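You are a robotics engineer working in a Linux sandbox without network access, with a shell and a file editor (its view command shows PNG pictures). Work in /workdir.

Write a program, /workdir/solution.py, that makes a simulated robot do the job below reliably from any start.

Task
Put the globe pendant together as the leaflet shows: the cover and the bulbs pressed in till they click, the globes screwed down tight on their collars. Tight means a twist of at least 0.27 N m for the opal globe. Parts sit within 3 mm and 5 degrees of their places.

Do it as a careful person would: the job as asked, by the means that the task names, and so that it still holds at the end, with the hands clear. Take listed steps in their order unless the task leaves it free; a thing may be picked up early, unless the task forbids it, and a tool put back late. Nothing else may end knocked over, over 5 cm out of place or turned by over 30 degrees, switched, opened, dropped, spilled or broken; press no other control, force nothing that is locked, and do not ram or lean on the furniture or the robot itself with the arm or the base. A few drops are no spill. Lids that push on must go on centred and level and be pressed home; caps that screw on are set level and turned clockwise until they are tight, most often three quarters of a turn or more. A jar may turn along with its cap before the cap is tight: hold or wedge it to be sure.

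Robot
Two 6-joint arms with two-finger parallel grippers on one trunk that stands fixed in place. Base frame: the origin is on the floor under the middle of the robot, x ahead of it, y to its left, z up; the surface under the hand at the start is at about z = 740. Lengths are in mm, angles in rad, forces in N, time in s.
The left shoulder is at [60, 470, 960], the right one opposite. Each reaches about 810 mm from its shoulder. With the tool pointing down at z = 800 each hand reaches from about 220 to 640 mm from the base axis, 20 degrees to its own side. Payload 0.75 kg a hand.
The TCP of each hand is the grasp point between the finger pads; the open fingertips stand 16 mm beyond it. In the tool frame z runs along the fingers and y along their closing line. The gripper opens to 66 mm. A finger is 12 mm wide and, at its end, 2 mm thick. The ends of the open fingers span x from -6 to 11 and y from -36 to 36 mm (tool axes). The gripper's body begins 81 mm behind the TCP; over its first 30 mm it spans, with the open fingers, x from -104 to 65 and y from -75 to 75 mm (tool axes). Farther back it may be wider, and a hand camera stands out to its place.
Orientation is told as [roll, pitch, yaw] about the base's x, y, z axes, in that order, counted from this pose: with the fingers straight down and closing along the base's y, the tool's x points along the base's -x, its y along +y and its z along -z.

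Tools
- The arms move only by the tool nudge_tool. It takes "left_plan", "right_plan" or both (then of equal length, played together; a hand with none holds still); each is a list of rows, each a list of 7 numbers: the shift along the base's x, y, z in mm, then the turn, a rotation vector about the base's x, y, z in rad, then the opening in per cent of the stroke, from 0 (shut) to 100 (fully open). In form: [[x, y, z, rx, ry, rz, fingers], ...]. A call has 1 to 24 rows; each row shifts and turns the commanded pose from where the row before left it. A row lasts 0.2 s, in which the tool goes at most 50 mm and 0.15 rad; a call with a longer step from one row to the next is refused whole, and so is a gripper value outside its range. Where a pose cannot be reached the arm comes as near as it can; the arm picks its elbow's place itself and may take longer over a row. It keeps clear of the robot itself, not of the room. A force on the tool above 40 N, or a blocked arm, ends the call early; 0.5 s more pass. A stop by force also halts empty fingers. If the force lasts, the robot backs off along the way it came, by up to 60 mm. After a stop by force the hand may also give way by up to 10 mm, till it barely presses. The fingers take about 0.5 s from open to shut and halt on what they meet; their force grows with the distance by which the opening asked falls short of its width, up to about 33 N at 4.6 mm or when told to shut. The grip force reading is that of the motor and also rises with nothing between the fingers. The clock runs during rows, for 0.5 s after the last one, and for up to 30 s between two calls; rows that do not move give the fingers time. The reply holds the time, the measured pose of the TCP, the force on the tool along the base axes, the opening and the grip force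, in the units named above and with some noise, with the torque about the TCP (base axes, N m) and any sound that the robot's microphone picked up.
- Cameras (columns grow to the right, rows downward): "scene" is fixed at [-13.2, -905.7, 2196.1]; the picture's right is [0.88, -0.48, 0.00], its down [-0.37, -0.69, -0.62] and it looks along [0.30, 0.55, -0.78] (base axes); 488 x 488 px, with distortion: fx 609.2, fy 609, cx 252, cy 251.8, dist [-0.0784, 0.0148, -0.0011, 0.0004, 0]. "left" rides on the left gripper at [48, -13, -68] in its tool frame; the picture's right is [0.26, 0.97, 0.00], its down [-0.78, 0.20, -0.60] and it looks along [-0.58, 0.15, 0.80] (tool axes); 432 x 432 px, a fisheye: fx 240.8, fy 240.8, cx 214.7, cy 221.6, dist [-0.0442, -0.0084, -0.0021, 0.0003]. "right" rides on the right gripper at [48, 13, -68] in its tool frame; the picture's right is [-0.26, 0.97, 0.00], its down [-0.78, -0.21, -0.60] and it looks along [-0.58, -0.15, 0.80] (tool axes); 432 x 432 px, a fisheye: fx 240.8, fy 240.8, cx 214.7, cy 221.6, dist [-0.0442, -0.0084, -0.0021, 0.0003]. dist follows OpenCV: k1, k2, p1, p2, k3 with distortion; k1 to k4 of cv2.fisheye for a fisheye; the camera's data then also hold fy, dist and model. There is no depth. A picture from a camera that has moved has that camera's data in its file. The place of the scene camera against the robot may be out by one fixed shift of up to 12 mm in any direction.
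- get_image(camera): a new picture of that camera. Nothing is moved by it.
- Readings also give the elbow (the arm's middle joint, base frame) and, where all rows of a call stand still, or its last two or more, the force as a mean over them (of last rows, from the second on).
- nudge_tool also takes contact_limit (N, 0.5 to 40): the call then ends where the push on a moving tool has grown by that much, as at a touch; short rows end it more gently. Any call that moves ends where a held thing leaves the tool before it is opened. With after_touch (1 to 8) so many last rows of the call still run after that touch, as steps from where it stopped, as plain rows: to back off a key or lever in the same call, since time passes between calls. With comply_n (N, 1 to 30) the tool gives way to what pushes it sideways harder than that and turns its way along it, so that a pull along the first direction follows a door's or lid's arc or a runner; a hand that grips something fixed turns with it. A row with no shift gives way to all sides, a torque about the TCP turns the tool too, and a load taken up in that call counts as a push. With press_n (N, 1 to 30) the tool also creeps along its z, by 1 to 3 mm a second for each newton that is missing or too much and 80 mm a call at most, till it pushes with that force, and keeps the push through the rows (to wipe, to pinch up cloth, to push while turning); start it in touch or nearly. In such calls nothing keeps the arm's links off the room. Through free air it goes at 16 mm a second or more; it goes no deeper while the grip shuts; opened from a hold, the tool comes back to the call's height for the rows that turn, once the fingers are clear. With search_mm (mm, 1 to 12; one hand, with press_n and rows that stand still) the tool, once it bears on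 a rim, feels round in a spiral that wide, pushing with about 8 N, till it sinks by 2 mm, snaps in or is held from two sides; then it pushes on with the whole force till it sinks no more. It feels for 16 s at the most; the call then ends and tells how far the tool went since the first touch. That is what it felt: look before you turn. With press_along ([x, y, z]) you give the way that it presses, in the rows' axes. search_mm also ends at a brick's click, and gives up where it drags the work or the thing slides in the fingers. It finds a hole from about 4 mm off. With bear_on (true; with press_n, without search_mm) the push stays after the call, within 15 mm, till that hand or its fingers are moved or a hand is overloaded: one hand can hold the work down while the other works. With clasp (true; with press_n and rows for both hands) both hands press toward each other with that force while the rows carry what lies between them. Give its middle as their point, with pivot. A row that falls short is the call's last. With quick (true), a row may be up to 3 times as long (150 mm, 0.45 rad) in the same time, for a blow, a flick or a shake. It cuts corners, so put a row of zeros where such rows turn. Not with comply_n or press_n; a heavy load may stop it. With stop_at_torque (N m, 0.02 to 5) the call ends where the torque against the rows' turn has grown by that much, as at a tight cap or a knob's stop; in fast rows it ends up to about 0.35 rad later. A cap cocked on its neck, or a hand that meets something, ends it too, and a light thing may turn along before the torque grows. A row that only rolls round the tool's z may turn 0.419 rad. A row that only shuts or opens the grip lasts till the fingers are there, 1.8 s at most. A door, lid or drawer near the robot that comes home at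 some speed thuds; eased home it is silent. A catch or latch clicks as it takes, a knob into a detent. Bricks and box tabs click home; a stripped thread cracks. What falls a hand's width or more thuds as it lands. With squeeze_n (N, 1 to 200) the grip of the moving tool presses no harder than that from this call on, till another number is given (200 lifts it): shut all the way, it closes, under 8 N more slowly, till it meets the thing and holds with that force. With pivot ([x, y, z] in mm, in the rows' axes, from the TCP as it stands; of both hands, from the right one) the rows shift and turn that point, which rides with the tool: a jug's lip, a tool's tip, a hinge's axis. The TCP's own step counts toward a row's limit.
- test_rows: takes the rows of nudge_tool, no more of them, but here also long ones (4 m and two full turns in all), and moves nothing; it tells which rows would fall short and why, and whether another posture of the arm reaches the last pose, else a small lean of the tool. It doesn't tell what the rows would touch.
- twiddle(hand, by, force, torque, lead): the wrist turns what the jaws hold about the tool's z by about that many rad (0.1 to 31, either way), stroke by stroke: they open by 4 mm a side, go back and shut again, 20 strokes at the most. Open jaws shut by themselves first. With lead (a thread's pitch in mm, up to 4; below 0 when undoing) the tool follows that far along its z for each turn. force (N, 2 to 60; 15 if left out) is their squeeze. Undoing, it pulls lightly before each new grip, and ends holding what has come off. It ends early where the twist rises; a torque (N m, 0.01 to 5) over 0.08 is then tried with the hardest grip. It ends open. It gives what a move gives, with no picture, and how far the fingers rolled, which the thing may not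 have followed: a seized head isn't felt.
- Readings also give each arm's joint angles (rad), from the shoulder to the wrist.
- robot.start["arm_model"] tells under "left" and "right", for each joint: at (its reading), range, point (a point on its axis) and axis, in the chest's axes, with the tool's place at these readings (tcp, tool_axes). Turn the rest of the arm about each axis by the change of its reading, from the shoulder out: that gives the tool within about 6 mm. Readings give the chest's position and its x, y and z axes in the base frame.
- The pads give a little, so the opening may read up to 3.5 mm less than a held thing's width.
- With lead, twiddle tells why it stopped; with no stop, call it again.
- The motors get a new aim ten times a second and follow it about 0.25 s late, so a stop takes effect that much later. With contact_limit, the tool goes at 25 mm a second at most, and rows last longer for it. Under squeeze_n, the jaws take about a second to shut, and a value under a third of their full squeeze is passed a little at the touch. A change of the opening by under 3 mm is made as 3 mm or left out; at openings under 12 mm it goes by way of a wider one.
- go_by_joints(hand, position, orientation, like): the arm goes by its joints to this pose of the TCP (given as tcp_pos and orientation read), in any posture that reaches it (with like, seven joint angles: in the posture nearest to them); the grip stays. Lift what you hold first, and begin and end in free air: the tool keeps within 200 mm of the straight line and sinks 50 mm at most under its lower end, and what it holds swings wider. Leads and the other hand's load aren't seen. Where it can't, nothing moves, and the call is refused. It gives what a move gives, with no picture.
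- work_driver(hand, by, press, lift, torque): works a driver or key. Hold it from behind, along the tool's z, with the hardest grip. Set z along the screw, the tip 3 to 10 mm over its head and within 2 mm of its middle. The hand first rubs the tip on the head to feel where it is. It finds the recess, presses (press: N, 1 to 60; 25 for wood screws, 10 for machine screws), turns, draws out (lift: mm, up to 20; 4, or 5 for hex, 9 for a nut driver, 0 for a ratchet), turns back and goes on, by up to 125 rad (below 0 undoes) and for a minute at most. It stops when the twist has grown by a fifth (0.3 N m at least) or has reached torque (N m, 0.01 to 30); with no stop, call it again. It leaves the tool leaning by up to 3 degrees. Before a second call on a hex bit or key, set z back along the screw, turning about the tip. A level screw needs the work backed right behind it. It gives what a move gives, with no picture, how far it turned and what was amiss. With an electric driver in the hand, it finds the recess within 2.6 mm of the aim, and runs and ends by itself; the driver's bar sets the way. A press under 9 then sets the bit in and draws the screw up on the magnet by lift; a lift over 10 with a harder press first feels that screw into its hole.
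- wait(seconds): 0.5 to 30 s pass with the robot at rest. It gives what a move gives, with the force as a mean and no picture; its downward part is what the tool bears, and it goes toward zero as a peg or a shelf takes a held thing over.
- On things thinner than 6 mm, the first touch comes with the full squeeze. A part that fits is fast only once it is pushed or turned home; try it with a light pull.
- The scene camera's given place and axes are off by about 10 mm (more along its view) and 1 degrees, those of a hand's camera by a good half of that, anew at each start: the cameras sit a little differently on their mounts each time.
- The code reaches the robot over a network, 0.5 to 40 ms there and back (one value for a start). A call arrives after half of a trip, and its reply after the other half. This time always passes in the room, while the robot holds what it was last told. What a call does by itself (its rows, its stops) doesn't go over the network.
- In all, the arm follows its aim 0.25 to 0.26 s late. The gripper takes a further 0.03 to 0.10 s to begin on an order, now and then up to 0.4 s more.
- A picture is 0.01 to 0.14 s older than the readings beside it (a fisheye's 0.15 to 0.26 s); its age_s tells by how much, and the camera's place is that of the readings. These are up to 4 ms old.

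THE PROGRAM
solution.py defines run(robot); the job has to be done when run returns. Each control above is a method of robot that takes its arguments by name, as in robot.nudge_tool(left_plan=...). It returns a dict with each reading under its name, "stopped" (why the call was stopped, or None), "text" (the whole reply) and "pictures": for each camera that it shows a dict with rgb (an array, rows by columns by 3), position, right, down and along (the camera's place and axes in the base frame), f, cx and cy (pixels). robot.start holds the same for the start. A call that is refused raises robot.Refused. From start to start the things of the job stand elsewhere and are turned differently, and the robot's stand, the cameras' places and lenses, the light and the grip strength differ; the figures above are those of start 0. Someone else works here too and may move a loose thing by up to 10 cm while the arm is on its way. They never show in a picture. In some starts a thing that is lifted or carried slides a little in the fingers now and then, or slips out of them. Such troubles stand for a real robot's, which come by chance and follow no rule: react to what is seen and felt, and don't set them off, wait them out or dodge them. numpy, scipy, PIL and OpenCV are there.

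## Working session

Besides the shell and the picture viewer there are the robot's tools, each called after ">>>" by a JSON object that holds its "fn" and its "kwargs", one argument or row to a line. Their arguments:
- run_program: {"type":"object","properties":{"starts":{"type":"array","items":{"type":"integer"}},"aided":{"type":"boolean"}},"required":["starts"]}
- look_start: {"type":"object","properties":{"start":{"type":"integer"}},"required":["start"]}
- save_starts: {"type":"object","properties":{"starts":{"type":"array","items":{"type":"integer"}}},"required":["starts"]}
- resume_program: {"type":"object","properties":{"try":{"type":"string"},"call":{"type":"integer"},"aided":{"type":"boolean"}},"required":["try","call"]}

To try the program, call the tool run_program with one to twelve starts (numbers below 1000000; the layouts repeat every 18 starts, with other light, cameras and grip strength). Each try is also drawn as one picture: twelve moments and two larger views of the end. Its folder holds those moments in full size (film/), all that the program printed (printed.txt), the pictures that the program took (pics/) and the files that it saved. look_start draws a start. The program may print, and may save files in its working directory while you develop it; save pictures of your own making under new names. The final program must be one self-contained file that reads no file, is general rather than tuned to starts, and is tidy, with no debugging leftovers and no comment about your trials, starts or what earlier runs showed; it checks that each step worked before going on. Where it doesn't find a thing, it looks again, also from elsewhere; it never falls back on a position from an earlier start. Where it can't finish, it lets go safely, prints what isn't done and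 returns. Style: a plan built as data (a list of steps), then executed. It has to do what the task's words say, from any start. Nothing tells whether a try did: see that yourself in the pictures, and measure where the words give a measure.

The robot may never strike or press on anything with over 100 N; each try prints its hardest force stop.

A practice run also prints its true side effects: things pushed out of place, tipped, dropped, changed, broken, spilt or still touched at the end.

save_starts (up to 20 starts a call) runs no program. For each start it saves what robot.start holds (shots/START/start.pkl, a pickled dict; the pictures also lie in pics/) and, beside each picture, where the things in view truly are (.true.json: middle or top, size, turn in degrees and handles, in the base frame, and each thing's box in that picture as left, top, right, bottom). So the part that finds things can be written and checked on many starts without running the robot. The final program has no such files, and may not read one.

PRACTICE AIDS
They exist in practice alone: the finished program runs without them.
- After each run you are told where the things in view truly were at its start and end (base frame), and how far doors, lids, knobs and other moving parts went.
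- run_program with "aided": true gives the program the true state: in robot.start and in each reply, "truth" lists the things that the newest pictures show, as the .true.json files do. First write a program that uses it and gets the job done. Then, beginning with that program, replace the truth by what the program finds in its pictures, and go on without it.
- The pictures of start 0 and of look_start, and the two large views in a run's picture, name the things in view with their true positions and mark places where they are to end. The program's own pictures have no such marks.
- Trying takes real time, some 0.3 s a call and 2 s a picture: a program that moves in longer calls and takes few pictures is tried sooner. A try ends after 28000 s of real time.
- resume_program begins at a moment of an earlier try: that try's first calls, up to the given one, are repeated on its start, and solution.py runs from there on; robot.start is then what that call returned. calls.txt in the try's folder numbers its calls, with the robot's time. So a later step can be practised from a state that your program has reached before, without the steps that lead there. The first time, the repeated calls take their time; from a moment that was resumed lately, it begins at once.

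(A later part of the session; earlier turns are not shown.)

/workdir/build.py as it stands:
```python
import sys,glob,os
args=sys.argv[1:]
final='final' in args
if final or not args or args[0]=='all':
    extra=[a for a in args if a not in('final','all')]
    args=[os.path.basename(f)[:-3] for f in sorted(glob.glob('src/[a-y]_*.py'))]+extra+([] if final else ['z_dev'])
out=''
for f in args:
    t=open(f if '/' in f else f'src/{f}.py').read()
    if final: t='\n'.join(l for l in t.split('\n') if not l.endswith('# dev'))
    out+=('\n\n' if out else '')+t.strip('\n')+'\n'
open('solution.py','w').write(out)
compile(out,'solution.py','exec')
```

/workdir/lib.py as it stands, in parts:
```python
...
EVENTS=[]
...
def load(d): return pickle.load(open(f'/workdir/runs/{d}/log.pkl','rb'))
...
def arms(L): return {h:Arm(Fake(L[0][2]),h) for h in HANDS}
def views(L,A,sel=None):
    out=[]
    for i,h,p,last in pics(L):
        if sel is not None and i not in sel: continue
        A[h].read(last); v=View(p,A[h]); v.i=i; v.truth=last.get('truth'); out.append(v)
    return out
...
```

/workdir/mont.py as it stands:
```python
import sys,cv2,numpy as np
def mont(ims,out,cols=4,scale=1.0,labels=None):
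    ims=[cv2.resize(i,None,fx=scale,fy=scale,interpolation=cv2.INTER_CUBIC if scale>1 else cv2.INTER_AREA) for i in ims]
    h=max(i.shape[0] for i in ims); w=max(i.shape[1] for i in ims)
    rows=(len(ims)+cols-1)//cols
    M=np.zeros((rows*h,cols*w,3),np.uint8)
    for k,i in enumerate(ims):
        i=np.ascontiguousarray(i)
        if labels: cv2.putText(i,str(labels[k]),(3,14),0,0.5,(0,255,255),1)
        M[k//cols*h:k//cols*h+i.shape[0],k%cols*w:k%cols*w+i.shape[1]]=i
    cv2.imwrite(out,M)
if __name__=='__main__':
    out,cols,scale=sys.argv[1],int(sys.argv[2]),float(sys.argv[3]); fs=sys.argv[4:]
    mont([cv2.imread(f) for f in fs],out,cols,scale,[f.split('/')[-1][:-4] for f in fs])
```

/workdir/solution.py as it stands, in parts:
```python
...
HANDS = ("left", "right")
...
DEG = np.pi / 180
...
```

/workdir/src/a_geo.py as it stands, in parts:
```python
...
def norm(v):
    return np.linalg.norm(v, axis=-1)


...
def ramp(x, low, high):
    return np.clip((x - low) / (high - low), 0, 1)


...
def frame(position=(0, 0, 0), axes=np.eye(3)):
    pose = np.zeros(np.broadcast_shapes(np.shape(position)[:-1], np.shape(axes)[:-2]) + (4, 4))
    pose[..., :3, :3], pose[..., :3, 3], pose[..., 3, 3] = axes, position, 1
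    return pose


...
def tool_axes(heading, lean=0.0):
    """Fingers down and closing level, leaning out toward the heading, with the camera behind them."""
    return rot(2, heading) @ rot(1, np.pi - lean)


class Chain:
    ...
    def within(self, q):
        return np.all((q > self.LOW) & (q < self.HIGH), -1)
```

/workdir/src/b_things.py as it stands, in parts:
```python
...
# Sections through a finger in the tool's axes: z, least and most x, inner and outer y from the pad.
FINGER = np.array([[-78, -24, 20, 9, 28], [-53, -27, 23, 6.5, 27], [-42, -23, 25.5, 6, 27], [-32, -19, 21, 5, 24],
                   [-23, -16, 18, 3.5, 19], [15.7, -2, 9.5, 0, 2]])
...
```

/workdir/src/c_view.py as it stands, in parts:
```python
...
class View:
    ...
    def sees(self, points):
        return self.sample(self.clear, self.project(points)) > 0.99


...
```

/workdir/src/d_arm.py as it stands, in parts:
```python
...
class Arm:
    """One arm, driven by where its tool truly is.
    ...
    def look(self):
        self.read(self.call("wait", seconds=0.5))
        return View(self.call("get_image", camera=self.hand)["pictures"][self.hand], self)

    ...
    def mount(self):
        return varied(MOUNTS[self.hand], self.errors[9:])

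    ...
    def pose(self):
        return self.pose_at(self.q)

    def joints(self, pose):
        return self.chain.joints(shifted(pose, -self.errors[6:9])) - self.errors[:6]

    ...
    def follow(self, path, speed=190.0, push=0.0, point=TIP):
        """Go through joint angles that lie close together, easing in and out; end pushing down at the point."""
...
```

View /workdir/v/a.png

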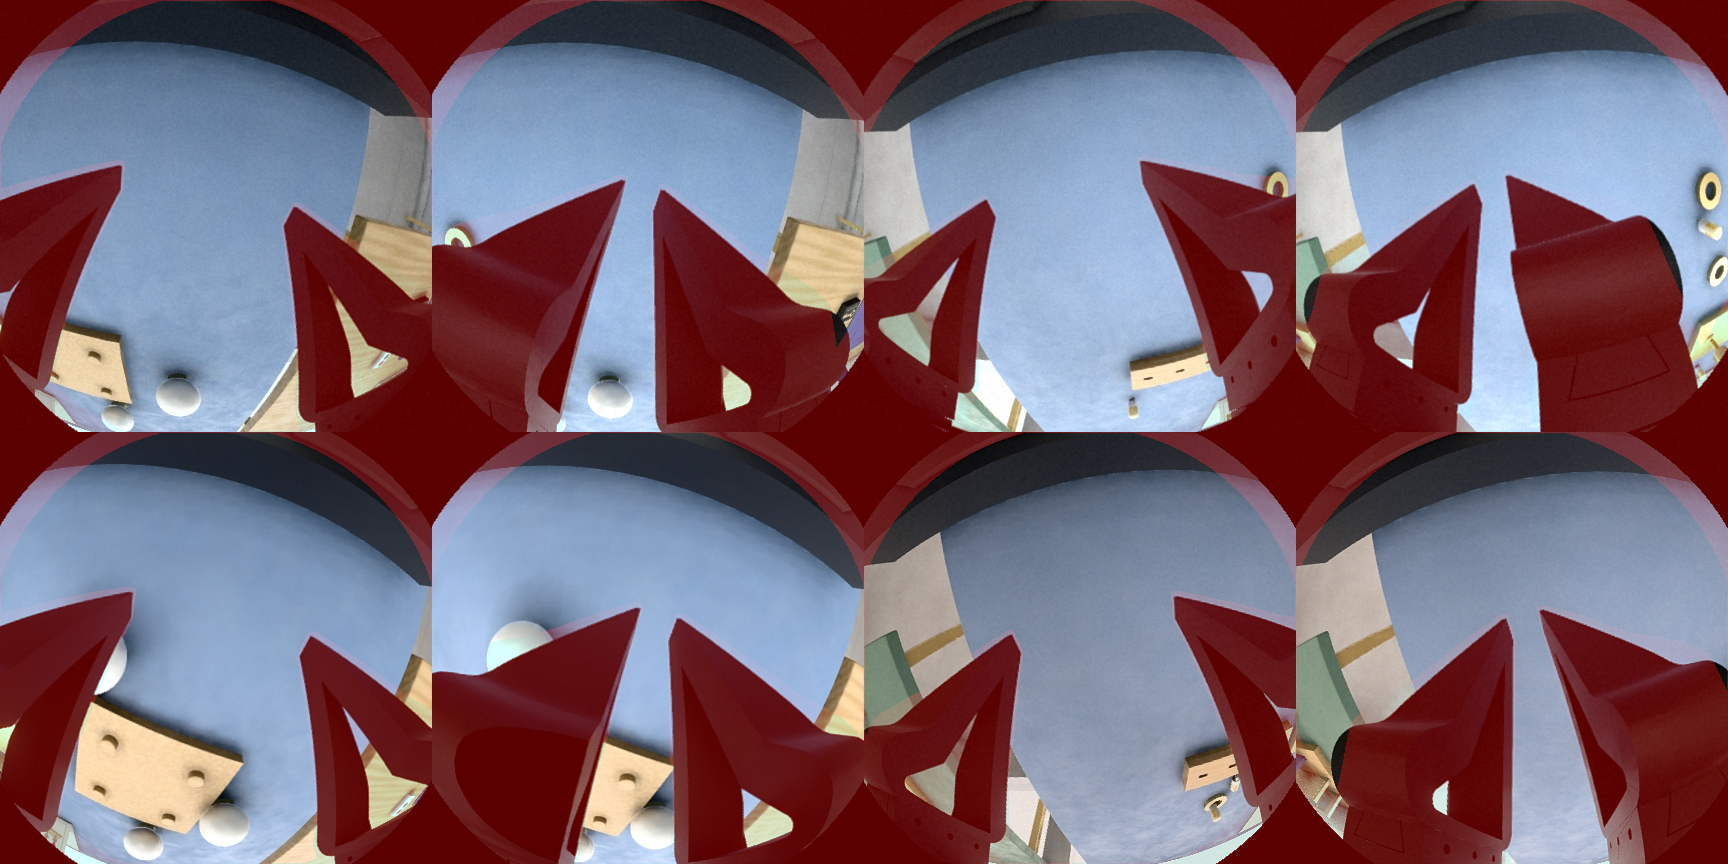

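```bash
cd /workdir && sed -i 's/\[-53, -27, 23, 6.5, 27\], \[-42, -23, 25.5, 6, 27\], \[-32, -19, 21, 5, 24\]/[-53, -27, 23, 6.5, 29], [-42, -23, 25.5, 6, 29], [-32, -19, 21, 5, 25]/' src/b_things.py && cat > t.py <<'E'
from lib import *
L=load('004_start4'); A=arms(L); v=views(L,A,range(4))[0]; a=v.arm; print(a.hand)
X,Y=np.meshgrid(np.arange(190,780,20.),np.arange(-660,661,20.),indexing='ij'); P=np.dstack([X,Y,0*X+750])
W=(np.minimum(np.hypot(X-60,Y-470),np.hypot(X-60,Y+470))<800)*(1+1.0*(X>560)*(abs(Y)<300))*np.where(abs(Y)>540,.6,1)
C=[]
for x,y,hd,le in product(range(230,660,40),range(-40,660,60),range(-100,61,20),(-20,-10,0,10,20,30)):
    T=frame([x,y,965],tool_axes(hd*DEG,le*DEG)); q=a.joints(T)
    if not a.chain.within(q) or q[4]<.45 or q[2]>2.4 or q[2]<.6 or q[4]>1.75 or abs(q[5])>1.8: continue
    v.pose=T@a.mount(); d=norm(P-v.pose[:3,3]); ray=(P-v.pose[:3,3])/d[...,None]
    w=v.sees(P)*np.minimum(1,(350/d)**3)*ramp(ray@v.pose[:3,2],.55,.8)
    C.append(((x,y,hd,le),w+w[:,::-1]))
M=np.array([c[1] for c in C]); print(len(C))
f=lambda S:((1-np.exp(-S/1.3))*W).sum((-1,-2))/W.sum()
for n in (8,9):
  best=None
  for seed in range(4):
    ch=list(np.random.default_rng(seed).integers(len(C),size=n))
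    for it in range(4):
        for k in range(n): ch[k]=int(np.argmax(f(M[ch].sum(0)-M[ch[k]]+M)))
    if best is None or f(M[ch].sum(0))>f(M[best].sum(0)): best=ch
  ch=best;print(n,f(M[ch].sum(0)),sorted(C[k][0] for k in ch))
  print((M[ch].sum(0))[::4,33::3])
E
python3 t.py
```

```text
left
4474
8 0.9103748740774941 [(270, 500, -80, -10), (310, 20, 0, -10), (310, 380, -20, -20), (350, 200, -20, -20), (390, 500, -80, -10), (590, 320, -100, -10), (590, 440, -100, -20), (630, 500, -100, -20)]
[[2.1 2.1 2.2 2.3 2.5 1.8 1.6 1.9 2.6 2.1 1.1 0.4]
 [3.8 3.6 3.7 3.8 3.6 3.5 3.3 2.8 3.4 3.  2.2 0.9]
 [2.9 2.2 3.  2.9 3.4 4.8 4.7 4.1 4.  3.7 2.8 1.5]
 [3.9 4.  4.2 2.9 4.3 4.6 3.7 4.2 3.5 3.7 2.8 1.7]
 [3.7 4.6 4.2 5.3 5.2 5.8 4.8 2.6 3.1 4.  3.1 1.6]
 [4.2 4.2 4.5 4.5 5.  4.7 4.3 3.6 3.  3.3 2.8 1.5]
 [3.3 3.5 3.8 3.7 4.  4.  3.5 3.3 3.  2.8 2.3 1.3]
 [2.6 2.7 2.2 2.3 2.1 2.5 2.6 3.  2.8 2.5 1.8 1. ]]
9 0.9317486580774668 [(270, 560, -80, -10), (350, 140, 0, -20), (350, 200, -40, -20), (350, 440, -40, -20), (350, 500, -80, -10), (390, 80, 20, -20), (590, 380, -80, -10), (590, 440, -80, -20), (630, 500, -100, -20)]
[[2.3 2.3 2.5 2.8 2.8 2.8 1.7 2.2 1.7 2.2 1.6 0.8]
 [3.9 3.6 4.  3.9 4.1 3.4 3.9 3.2 3.6 3.2 2.6 1.6]
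 [4.7 3.4 4.5 4.  3.1 3.8 5.2 4.7 3.9 3.5 3.1 2.2]
 [2.4 4.8 4.5 4.3 5.2 4.3 4.5 5.1 4.4 3.4 3.7 2.4]
 [3.  5.1 5.7 5.6 5.7 4.  4.7 3.6 3.  3.4 3.2 2.3]
 [2.9 4.5 4.9 5.4 5.8 5.3 4.6 4.1 3.9 3.4 2.8 1.7]
 [3.1 3.6 3.9 4.3 4.2 4.1 4.2 4.  3.2 3.4 2.5 1.5]
 [2.3 2.6 2.9 2.9 3.  3.3 2.6 2.7 3.3 2.7 2.1 1.2]]
```

```bash
cd /workdir && cat > exp/s1.py <<'E'
def run(robot):
    A={h:Arm(robot,h) for h in HANDS}
    P=[(270,500,-80,-10),(310,60,0,-10),(420,110,-30,20),(350,230,-20,-20),(560,230,-70,5),(610,380,-80,-10),(610,480,-20,0),(560,470,-110,-20),(400,480,10,-15),(300,420,50,-10)]
    def go(a,p):
        x,y,hd,le=p; q=a.joints(frame([x,a.side*y,965],tool_axes(a.side*hd*DEG,le*DEG)))
        a.follow(np.linspace(a.q,q,30)[1:]); EVENTS.append(('go',q,a.q,a.lag))
    for a in A.values(): go(a,P[-1])
    for a in A.values():
        for p in P: go(a,p); a.look()
E
python3 - <<'E'
from lib import *
L=load('004_start4'); a=arms(L)['left']
np.set_printoptions(precision=2)
for x,y,hd,le in [(270,500,-80,-10),(310,60,0,-10),(420,110,-30,20),(350,230,-20,-20),(560,230,-70,5),(610,380,-80,-10),(610,480,-20,0),(560,470,-110,-20),(400,480,10,-15),(300,420,50,-10)]:
    q=a.joints(frame([x,y,965],tool_axes(hd*DEG,le*DEG))); print(q,a.chain.within(q))
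E
python3 build.py all exp/s1.py
```

```text
[-0.02 -0.42  2.32  0.18  1.28  1.32] True
[-0.96  0.52  1.15 -0.14  1.57 -0.96] True
[-0.83  0.33  1.49  0.12  1.   -0.35] True
[-0.64  0.32  1.5  -0.1   1.66 -0.28] True
[-0.43  0.72  0.79 -0.06  1.57  0.79] True
[-0.22  0.97  0.34  0.17  1.9   1.23] False
[ 0.02  0.77  0.7  -0.    1.67  0.37] True
[-0.13  0.45  1.29  0.35  1.34  1.72] True
[ 0.05  0.15  1.72 -0.03  1.53 -0.12] True
[-0.09 -0.26  2.18 -0.15  1.32 -0.92] True
```

```bash
cd /workdir && sed -i 's/(610,380,-80,-10)/(595,380,-80,-10)/' exp/s1.py && python3 build.py all exp/s1.py
```

```text
(no output)
```

>>> {"fn": "run_program", "kwargs": {
  "starts": [0,1,2,3,4,5,6,7,8],
  "aided": true
}}

```text
start 0: the program ran to its end; ended at 94 s after 62 calls; force stops 0; side effects: none; picture: runs/008_start0/film.png
truly, at the start (base frame, mm): pendant canopy middle [545.0, 8.0, 803.0], turned -93.0 degrees; brass collar middle [305.0, 156.0, 744.0], turned 113.0 degrees; brass collar middle [373.0, 60.0, 744.0], turned -79.0 degrees; brass collar middle [397.0, -59.0, 744.0], turned 50.0 degrees; brass collar middle [642.0, 98.0, 744.0], turned 86.0 degrees; terminal cover middle [707.0, -176.0, 750.0], turned 0.0 degrees; capsule bulb middle [336.0, 36.0, 747.0], turned -40.0 degrees; opal globe middle [568.0, 627.0, 765.0], turned -7.0 degrees; capsule bulb middle [682.0, -120.0, 761.0], turned 102.0 degrees; opal globe middle [383.0, 133.0, 772.0], turned -173.0 degrees; capsule bulb middle [445.0, -321.0, 761.0], turned 23.0 degrees; opal globe middle [687.0, 412.0, 772.0], turned -137.0 degrees; capsule bulb middle [487.0, -282.0, 761.0], turned 174.0 degrees; opal globe middle [272.0, 396.0, 768.0], turned 23.0 degrees; bulb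 holder middle [540.0, -320.0, 750.0], turned -90.0 degrees; globe holder middle [537.0, 347.0, 752.0], turned -112.0 degrees
truly, at the end (base frame, mm): pendant canopy middle [545.0, 8.0, 803.0], turned -93.0 degrees; brass collar middle [305.0, 156.0, 744.0], turned 113.0 degrees; brass collar middle [373.0, 60.0, 744.0], turned -79.0 degrees; brass collar middle [397.0, -59.0, 744.0], turned 50.0 degrees; brass collar middle [642.0, 98.0, 744.0], turned 86.0 degrees; terminal cover middle [707.0, -176.0, 750.0], turned 0.0 degrees; capsule bulb middle [336.0, 36.0, 747.0], turned -40.0 degrees; opal globe middle [568.0, 627.0, 765.0], turned -7.0 degrees; capsule bulb middle [682.0, -120.0, 761.0], turned 102.0 degrees; opal globe middle [383.0, 133.0, 772.0], turned -173.0 degrees; capsule bulb middle [445.0, -321.0, 761.0], turned 23.0 degrees; opal globe middle [687.0, 412.0, 772.0], turned -137.0 degrees; capsule bulb middle [487.0, -282.0, 761.0], turned 174.0 degrees; opal globe middle [272.0, 396.0, 768.0], turned 23.0 degrees; globe holder middle [537.0, 347.0, 752.0], turned -112.0 degrees; bulb holder middle [540.0, -320.0, 750.0], turned -90.0 degrees
real 130 s, cpu 1 s, 62 calls, 20 pics (40 s)

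start 1: the program ran to its end; ended at 92 s after 62 calls; force stops 0; side effects: none; picture: runs/008_start1/film.png
truly, at the start (base frame, mm): pendant canopy middle [570.0, 0.0, 803.0], turned -90.0 degrees; brass collar middle [689.0, 128.0, 744.0], turned -162.0 degrees; brass collar middle [433.0, -174.0, 744.0], turned 29.0 degrees; brass collar middle [367.0, 269.0, 744.0], turned 164.0 degrees; brass collar middle [319.0, -210.0, 744.0], turned -85.0 degrees; terminal cover middle [448.0, 23.0, 750.0], turned -156.0 degrees; capsule bulb middle [625.0, -412.0, 761.0], turned -51.0 degrees; opal globe middle [687.0, 351.0, 772.0], turned -133.0 degrees; capsule bulb middle [356.0, -225.0, 761.0], turned -138.0 degrees; opal globe middle [555.0, 452.0, 772.0], turned 45.0 degrees; capsule bulb middle [675.0, -132.0, 761.0], turned 104.0 degrees; opal globe middle [344.0, 86.0, 768.0], turned 30.0 degrees; capsule bulb middle [387.0, -85.0, 761.0], turned 127.0 degrees; opal globe middle [671.0, 35.0, 772.0], turned 110.0 degrees; globe holder middle [558.0, 294.0, 752.0], turned -89.0 degrees; bulb holder middle [540.0, -320.0, 750.0], turned -90.0 degrees
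truly, at the end (base frame, mm): pendant canopy middle [570.0, 0.0, 803.0], turned -90.0 degrees; brass collar middle [689.0, 128.0, 744.0], turned -162.0 degrees; brass collar middle [433.0, -174.0, 744.0], turned 29.0 degrees; brass collar middle [367.0, 269.0, 744.0], turned 164.0 degrees; brass collar middle [319.0, -210.0, 744.0], turned -85.0 degrees; capsule bulb middle [625.0, -412.0, 761.0], turned -51.0 degrees; opal globe middle [687.0, 351.0, 772.0], turned -133.0 degrees; capsule bulb middle [356.0, -225.0, 761.0], turned -138.0 degrees; opal globe middle [555.0, 452.0, 772.0], turned 45.0 degrees; capsule bulb middle [675.0, -132.0, 761.0], turned 104.0 degrees; capsule bulb middle [387.0, -85.0, 761.0], turned 127.0 degrees; opal globe middle [671.0, 35.0, 772.0], turned 110.0 degrees; bulb holder middle [540.0, -320.0, 750.0], turned -90.0 degrees; globe holder middle [558.0, 294.0, 752.0], turned -89.0 degrees
real 121 s, cpu 1 s, 62 calls, 20 pics (34 s)

start 2: the program ran to its end; ended at 92 s after 62 calls; force stops 0; side effects: none; picture: runs/008_start2/film.png
truly, at the start (base frame, mm): pendant canopy middle [562.0, 60.0, 803.0], turned -103.0 degrees; brass collar middle [377.0, -81.0, 744.0], turned 108.0 degrees; brass collar middle [343.0, 192.0, 744.0], turned -68.0 degrees; brass collar middle [331.0, 117.0, 744.0], turned -58.0 degrees; brass collar middle [348.0, 314.0, 744.0], turned -101.0 degrees; terminal cover middle [254.0, -151.0, 750.0], turned 40.0 degrees; capsule bulb middle [409.0, -389.0, 761.0], turned 45.0 degrees; opal globe middle [408.0, 93.0, 772.0], turned -38.0 degrees; capsule bulb middle [570.0, -330.0, 761.0], turned -33.0 degrees; opal globe middle [580.0, 427.0, 786.0], turned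 -123.0 degrees; capsule bulb middle [413.0, -14.0, 761.0], turned 19.0 degrees; opal globe middle [492.0, 329.0, 772.0], turned -105.0 degrees; capsule bulb middle [419.0, -193.0, 761.0], turned 98.0 degrees; opal globe middle [482.0, 483.0, 772.0], turned 21.0 degrees; bulb holder middle [490.0, -270.0, 750.0], turned -90.0 degrees
truly, at the end (base frame, mm): pendant canopy middle [562.0, 60.0, 803.0], turned -103.0 degrees; brass collar middle [343.0, 192.0, 744.0], turned -68.0 degrees; brass collar middle [331.0, 117.0, 744.0], turned -58.0 degrees; brass collar middle [348.0, 314.0, 744.0], turned -101.0 degrees; terminal cover middle [254.0, -151.0, 750.0], turned 40.0 degrees; capsule bulb middle [409.0, -389.0, 761.0], turned 45.0 degrees; opal globe middle [408.0, 93.0, 772.0], turned -38.0 degrees; capsule bulb middle [570.0, -330.0, 761.0], turned -33.0 degrees; opal globe middle [580.0, 427.0, 786.0], turned -123.0 degrees; opal globe middle [492.0, 329.0, 772.0], turned -105.0 degrees; capsule bulb middle [419.0, -193.0, 761.0], turned 98.0 degrees; opal globe middle [482.0, 483.0, 772.0], turned 21.0 degrees; bulb holder middle [490.0, -270.0, 750.0], turned -90.0 degrees; globe holder middle [588.0, 411.0, 752.0], turned -65.0 degrees
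real 127 s, cpu 1 s, 62 calls, 20 pics (38 s)

start 3: the program ran to its end; ended at 92 s after 62 calls; force stops 0; side effects: none; picture: runs/008_start3/film.png
truly, at the start (base frame, mm): pendant canopy middle [549.0, 115.0, 803.0], turned 88.0 degrees; brass collar middle [449.0, 250.0, 744.0], turned -177.0 degrees; brass collar middle [282.0, 46.0, 744.0], turned 130.0 degrees; brass collar middle [386.0, 112.0, 744.0], turned 154.0 degrees; brass collar middle [434.0, 26.0, 744.0], turned 30.0 degrees; terminal cover middle [341.0, -82.0, 750.0], turned 64.0 degrees; capsule bulb middle [628.0, -104.0, 761.0], turned -35.0 degrees; opal globe middle [417.0, 423.0, 786.0], turned 38.0 degrees; capsule bulb middle [430.0, -303.0, 761.0], turned -117.0 degrees; opal globe middle [488.0, 538.0, 772.0], turned 91.0 degrees; capsule bulb middle [365.0, 45.0, 761.0], turned 36.0 degrees; opal globe middle [340.0, 239.0, 772.0], turned 63.0 degrees; capsule bulb middle [468.0, -345.0, 761.0], turned 88.0 degrees; opal globe middle [616.0, 522.0, 772.0], turned -24.0 degrees; bulb holder middle [384.0, -241.0, 750.0], turned -81.0 degrees; globe holder middle [495.0, 410.0, 752.0], turned -90.0 degrees
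truly, at the end (base frame, mm): pendant canopy middle [549.0, 115.0, 803.0], turned 88.0 degrees; brass collar middle [449.0, 250.0, 744.0], turned -177.0 degrees; brass collar middle [282.0, 46.0, 744.0], turned 130.0 degrees; brass collar middle [386.0, 112.0, 744.0], turned 154.0 degrees; brass collar middle [434.0, 26.0, 744.0], turned 30.0 degrees; terminal cover middle [341.0, -82.0, 750.0], turned 64.0 degrees; capsule bulb middle [628.0, -104.0, 761.0], turned -35.0 degrees; opal globe middle [417.0, 423.0, 786.0], turned 38.0 degrees; capsule bulb middle [430.0, -303.0, 761.0], turned -117.0 degrees; opal globe middle [488.0, 538.0, 772.0], turned 91.0 degrees; capsule bulb middle [365.0, 45.0, 761.0], turned 36.0 degrees; opal globe middle [340.0, 239.0, 772.0], turned 63.0 degrees; capsule bulb middle [468.0, -345.0, 761.0], turned 88.0 degrees; opal globe middle [616.0, 522.0, 772.0], turned -24.0 degrees; bulb holder middle [384.0, -241.0, 750.0], turned -81.0 degrees; globe holder middle [495.0, 410.0, 752.0], turned -90.0 degrees
real 138 s, cpu 1 s, 62 calls, 20 pics (45 s)

start 4: the program ran to its end; ended at 92 s after 62 calls; force stops 0; side effects: none; picture: runs/008_start4/film.png
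truly, at the start (base frame, mm): pendant canopy middle [577.0, -59.0, 803.0], turned -80.0 degrees; brass collar middle [276.0, 64.0, 744.0], turned 144.0 degrees; brass collar middle [304.0, -156.0, 744.0], turned 99.0 degrees; brass collar middle [447.0, -11.0, 744.0], turned 157.0 degrees; brass collar middle [284.0, -303.0, 744.0], turned -86.0 degrees; terminal cover middle [575.0, -316.0, 750.0], turned 150.0 degrees; capsule bulb middle [541.0, -410.0, 761.0], turned -158.0 degrees; opal globe middle [401.0, -20.0, 772.0], turned -119.0 degrees; capsule bulb middle [389.0, -408.0, 761.0], turned 89.0 degrees; opal globe middle [545.0, 376.0, 772.0], turned -96.0 degrees; capsule bulb middle [467.0, -182.0, 761.0], turned -28.0 degrees; opal globe middle [628.0, 243.0, 772.0], turned 150.0 degrees; capsule bulb middle [433.0, -464.0, 761.0], turned -114.0 degrees; opal globe middle [363.0, 250.0, 772.0], turned 87.0 degrees; bulb holder middle [460.0, -368.0, 750.0], turned -99.0 degrees; globe holder middle [495.0, 260.0, 752.0], turned -90.0 degrees
truly, at the end (base frame, mm): pendant canopy middle [577.0, -59.0, 803.0], turned -80.0 degrees; brass collar middle [304.0, -156.0, 744.0], turned 99.0 degrees; brass collar middle [447.0, -11.0, 744.0], turned 157.0 degrees; brass collar middle [284.0, -303.0, 744.0], turned -86.0 degrees; terminal cover middle [575.0, -316.0, 750.0], turned 150.0 degrees; capsule bulb middle [541.0, -410.0, 761.0], turned -158.0 degrees; opal globe middle [401.0, -20.0, 772.0], turned -119.0 degrees; capsule bulb middle [389.0, -408.0, 761.0], turned 89.0 degrees; opal globe middle [545.0, 376.0, 772.0], turned -96.0 degrees; capsule bulb middle [467.0, -182.0, 761.0], turned -28.0 degrees; opal globe middle [628.0, 243.0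, 772.0], turned 150.0 degrees; capsule bulb middle [433.0, -464.0, 761.0], turned -114.0 degrees; opal globe middle [363.0, 250.0, 772.0], turned 87.0 degrees; bulb holder middle [460.0, -368.0, 750.0], turned -99.0 degrees; globe holder middle [495.0, 260.0, 752.0], turned -90.0 degrees
real 135 s, cpu 1 s, 62 calls, 20 pics (41 s)

start 5: the program ran to its end; ended at 92 s after 62 calls; force stops 0; side effects: none; picture: runs/008_start5/film.png
truly, at the start (base frame, mm): pendant canopy middle [520.0, -50.0, 803.0], turned -90.0 degrees; brass collar middle [351.0, -103.0, 744.0], turned -120.0 degrees; brass collar middle [625.0, -26.0, 744.0], turned 71.0 degrees; brass collar middle [327.0, 114.0, 744.0], turned -16.0 degrees; brass collar middle [407.0, 22.0, 744.0], turned 177.0 degrees; terminal cover middle [614.0, -296.0, 750.0], turned -56.0 degrees; capsule bulb middle [375.0, -250.0, 761.0], turned -141.0 degrees; opal globe middle [516.0, 400.0, 772.0], turned -76.0 degrees; capsule bulb middle [427.0, 58.0, 761.0], turned -76.0 degrees; opal globe middle [636.0, 302.0, 772.0], turned -142.0 degrees; capsule bulb middle [379.0, -216.0, 761.0], turned -72.0 degrees; opal globe middle [329.0, 69.0, 772.0], turned 7.0 degrees; capsule bulb middle [425.0, -352.0, 761.0], turned -98.0 degrees; opal globe middle [648.0, -210.0, 768.0], turned -35.0 degrees; bulb holder middle [460.0, -352.0, 750.0], turned -69.0 degrees; globe holder middle [495.0, 260.0, 752.0], turned -90.0 degrees
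truly, at the end (base frame, mm): pendant canopy middle [520.0, -50.0, 803.0], turned -90.0 degrees; brass collar middle [351.0, -103.0, 744.0], turned -120.0 degrees; brass collar middle [625.0, -26.0, 744.0], turned 71.0 degrees; brass collar middle [327.0, 114.0, 744.0], turned -16.0 degrees; brass collar middle [407.0, 22.0, 744.0], turned 177.0 degrees; terminal cover middle [614.0, -296.0, 750.0], turned -56.0 degrees; capsule bulb middle [375.0, -250.0, 761.0], turned -141.0 degrees; opal globe middle [516.0, 400.0, 772.0], turned -76.0 degrees; capsule bulb middle [427.0, 58.0, 761.0], turned -76.0 degrees; opal globe middle [636.0, 302.0, 772.0], turned -142.0 degrees; capsule bulb middle [379.0, -216.0, 761.0], turned -72.0 degrees; opal globe middle [329.0, 69.0, 772.0], turned 7.0 degrees; capsule bulb middle [425.0, -352.0, 761.0], turned -98.0 degrees; opal globe middle [648.0, -210.0, 768.0], turned -35.0 degrees; bulb holder middle [460.0, -352.0, 750.0], turned -69.0 degrees; globe holder middle [495.0, 260.0, 752.0], turned -90.0 degrees
real 130 s, cpu 1 s, 62 calls, 20 pics (40 s)

start 6: the program ran to its end; ended at 93 s after 62 calls; force stops 0; side effects: none; picture: runs/008_start6/film.png
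truly, at the start (base frame, mm): pendant canopy middle [600.0, -45.0, 803.0], turned -94.0 degrees; brass collar middle [326.0, 10.0, 744.0], turned 96.0 degrees; brass collar middle [459.0, 105.0, 744.0], turned -152.0 degrees; brass collar middle [346.0, -139.0, 744.0], turned 79.0 degrees; brass collar middle [226.0, -192.0, 744.0], turned -16.0 degrees; terminal cover middle [432.0, -366.0, 750.0], turned 76.0 degrees; capsule bulb middle [484.0, -487.0, 761.0], turned -154.0 degrees; opal globe middle [643.0, 215.0, 772.0], turned -54.0 degrees; capsule bulb middle [398.0, -250.0, 761.0], turned -169.0 degrees; opal globe middle [340.0, 247.0, 772.0], turned 89.0 degrees; capsule bulb middle [430.0, -158.0, 761.0], turned -2.0 degrees; opal globe middle [368.0, 172.0, 772.0], turned -5.0 degrees; capsule bulb middle [491.0, -439.0, 747.0], turned -110.0 degrees; opal globe middle [263.0, 285.0, 772.0], turned 102.0 degrees; bulb holder middle [561.0, -413.0, 750.0], turned -109.0 degrees; globe holder middle [495.0, 260.0, 752.0], turned -90.0 degrees
truly, at the end (base frame, mm): pendant canopy middle [600.0, -45.0, 803.0], turned -94.0 degrees; brass collar middle [326.0, 10.0, 744.0], turned 96.0 degrees; brass collar middle [459.0, 105.0, 744.0], turned -152.0 degrees; brass collar middle [346.0, -139.0, 744.0], turned 79.0 degrees; brass collar middle [226.0, -192.0, 744.0], turned -16.0 degrees; terminal cover middle [432.0, -366.0, 750.0], turned 76.0 degrees; capsule bulb middle [484.0, -487.0, 761.0], turned -154.0 degrees; opal globe middle [643.0, 215.0, 772.0], turned -54.0 degrees; capsule bulb middle [398.0, -250.0, 761.0], turned -169.0 degrees; opal globe middle [340.0, 247.0, 772.0], turned 89.0 degrees; capsule bulb middle [430.0, -158.0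, 761.0], turned -2.0 degrees; opal globe middle [368.0, 172.0, 772.0], turned -5.0 degrees; capsule bulb middle [491.0, -439.0, 747.0], turned -110.0 degrees; opal globe middle [263.0, 285.0, 772.0], turned 102.0 degrees; globe holder middle [495.0, 260.0, 752.0], turned -90.0 degrees; bulb holder middle [561.0, -413.0, 750.0], turned -109.0 degrees
real 160 s, cpu 1 s, 62 calls, 20 pics (38 s)

start 7: the program ran to its end; ended at 92 s after 62 calls; force stops 0; side effects: none; picture: runs/008_start7/film.png
truly, at the start (base frame, mm): pendant canopy middle [514.0, -39.0, 803.0], turned -89.0 degrees; brass collar middle [329.0, 184.0, 744.0], turned 5.0 degrees; brass collar middle [615.0, 43.0, 744.0], turned -165.0 degrees; brass collar middle [316.0, -246.0, 744.0], turned 150.0 degrees; brass collar middle [615.0, -347.0, 744.0], turned 36.0 degrees; terminal cover middle [677.0, -241.0, 750.0], turned 34.0 degrees; capsule bulb middle [508.0, -522.0, 761.0], turned -45.0 degrees; opal globe middle [353.0, 259.0, 772.0], turned -130.0 degrees; capsule bulb middle [445.0, -257.0, 761.0], turned 109.0 degrees; opal globe middle [464.0, 395.0, 772.0], turned -8.0 degrees; capsule bulb middle [427.0, -68.0, 761.0], turned -5.0 degrees; opal globe middle [339.0, 13.0, 772.0], turned 16.0 degrees; capsule bulb middle [603.0, -185.0, 761.0], turned -45.0 degrees; opal globe middle [614.0, 323.0, 772.0], turned -83.0 degrees; bulb holder middle [490.0, -370.0, 750.0], turned -90.0 degrees; globe holder middle [495.0, 260.0, 752.0], turned -90.0 degrees
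truly, at the end (base frame, mm): pendant canopy middle [514.0, -39.0, 803.0], turned -89.0 degrees; brass collar middle [329.0, 184.0, 744.0], turned 5.0 degrees; brass collar middle [615.0, 43.0, 744.0], turned -165.0 degrees; brass collar middle [316.0, -246.0, 744.0], turned 150.0 degrees; brass collar middle [615.0, -347.0, 744.0], turned 36.0 degrees; terminal cover middle [677.0, -241.0, 750.0], turned 34.0 degrees; capsule bulb middle [508.0, -522.0, 761.0], turned -45.0 degrees; opal globe middle [353.0, 259.0, 772.0], turned -130.0 degrees; capsule bulb middle [445.0, -257.0, 761.0], turned 109.0 degrees; opal globe middle [464.0, 395.0, 772.0], turned -8.0 degrees; capsule bulb middle [427.0, -68.0, 761.0], turned -5.0 degrees; opal globe middle [339.0, 13.0, 772.0], turned 16.0 degrees; capsule bulb middle [603.0, -185.0, 761.0], turned -45.0 degrees; opal globe middle [614.0, 323.0, 772.0], turned -83.0 degrees; bulb holder middle [490.0, -370.0, 750.0], turned -90.0 degrees; globe holder middle [495.0, 260.0, 752.0], turned -90.0 degrees
real 139 s, cpu 1 s, 62 calls, 20 pics (44 s)

start 8: the program ran to its end; ended at 93 s after 62 calls; force stops 0; side effects: none; picture: runs/008_start8/film.png
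truly, at the start (base frame, mm): pendant canopy middle [523.0, 46.0, 803.0], turned -93.0 degrees; brass collar middle [393.0, -68.0, 744.0], turned 164.0 degrees; brass collar middle [323.0, 128.0, 744.0], turned -23.0 degrees; brass collar middle [418.0, -168.0, 744.0], turned 83.0 degrees; brass collar middle [618.0, -291.0, 744.0], turned -84.0 degrees; terminal cover middle [328.0, 41.0, 750.0], turned 54.0 degrees; capsule bulb middle [618.0, -207.0, 761.0], turned -106.0 degrees; opal globe middle [503.0, 505.0, 772.0], turned 2.0 degrees; capsule bulb middle [622.0, -297.0, 761.0], turned 33.0 degrees; opal globe middle [613.0, 418.0, 772.0], turned -166.0 degrees; capsule bulb middle [404.0, -174.0, 770.0], turned -165.0 degrees; opal globe middle [640.0, 128.0, 772.0], turned -114.0 degrees; capsule bulb middle [571.0, -264.0, 748.0], turned -79.0 degrees; opal globe middle [336.0, 338.0, 772.0], turned -99.0 degrees; bulb holder middle [504.0, -268.0, 750.0], turned -92.0 degrees; globe holder middle [485.0, 401.0, 752.0], turned -97.0 degrees
truly, at the end (base frame, mm): pendant canopy middle [523.0, 46.0, 803.0], turned -93.0 degrees; brass collar middle [393.0, -68.0, 744.0], turned 164.0 degrees; brass collar middle [323.0, 128.0, 744.0], turned -23.0 degrees; brass collar middle [418.0, -168.0, 744.0], turned 83.0 degrees; brass collar middle [618.0, -291.0, 744.0], turned -84.0 degrees; terminal cover middle [328.0, 41.0, 750.0], turned 54.0 degrees; capsule bulb middle [618.0, -207.0, 761.0], turned -106.0 degrees; opal globe middle [503.0, 505.0, 772.0], turned 2.0 degrees; capsule bulb middle [622.0, -297.0, 761.0], turned 33.0 degrees; opal globe middle [613.0, 418.0, 772.0], turned -166.0 degrees; capsule bulb middle [404.0, -174.0, 770.0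], turned -165.0 degrees; opal globe middle [640.0, 128.0, 772.0], turned -114.0 degrees; capsule bulb middle [571.0, -264.0, 748.0], turned -79.0 degrees; opal globe middle [336.0, 338.0, 772.0], turned -99.0 degrees; globe holder middle [485.0, 401.0, 752.0], turned -97.0 degrees; bulb holder middle [504.0, -268.0, 750.0], turned -92.0 degrees
real 140 s, cpu 1 s, 62 calls, 20 pics (47 s)
```

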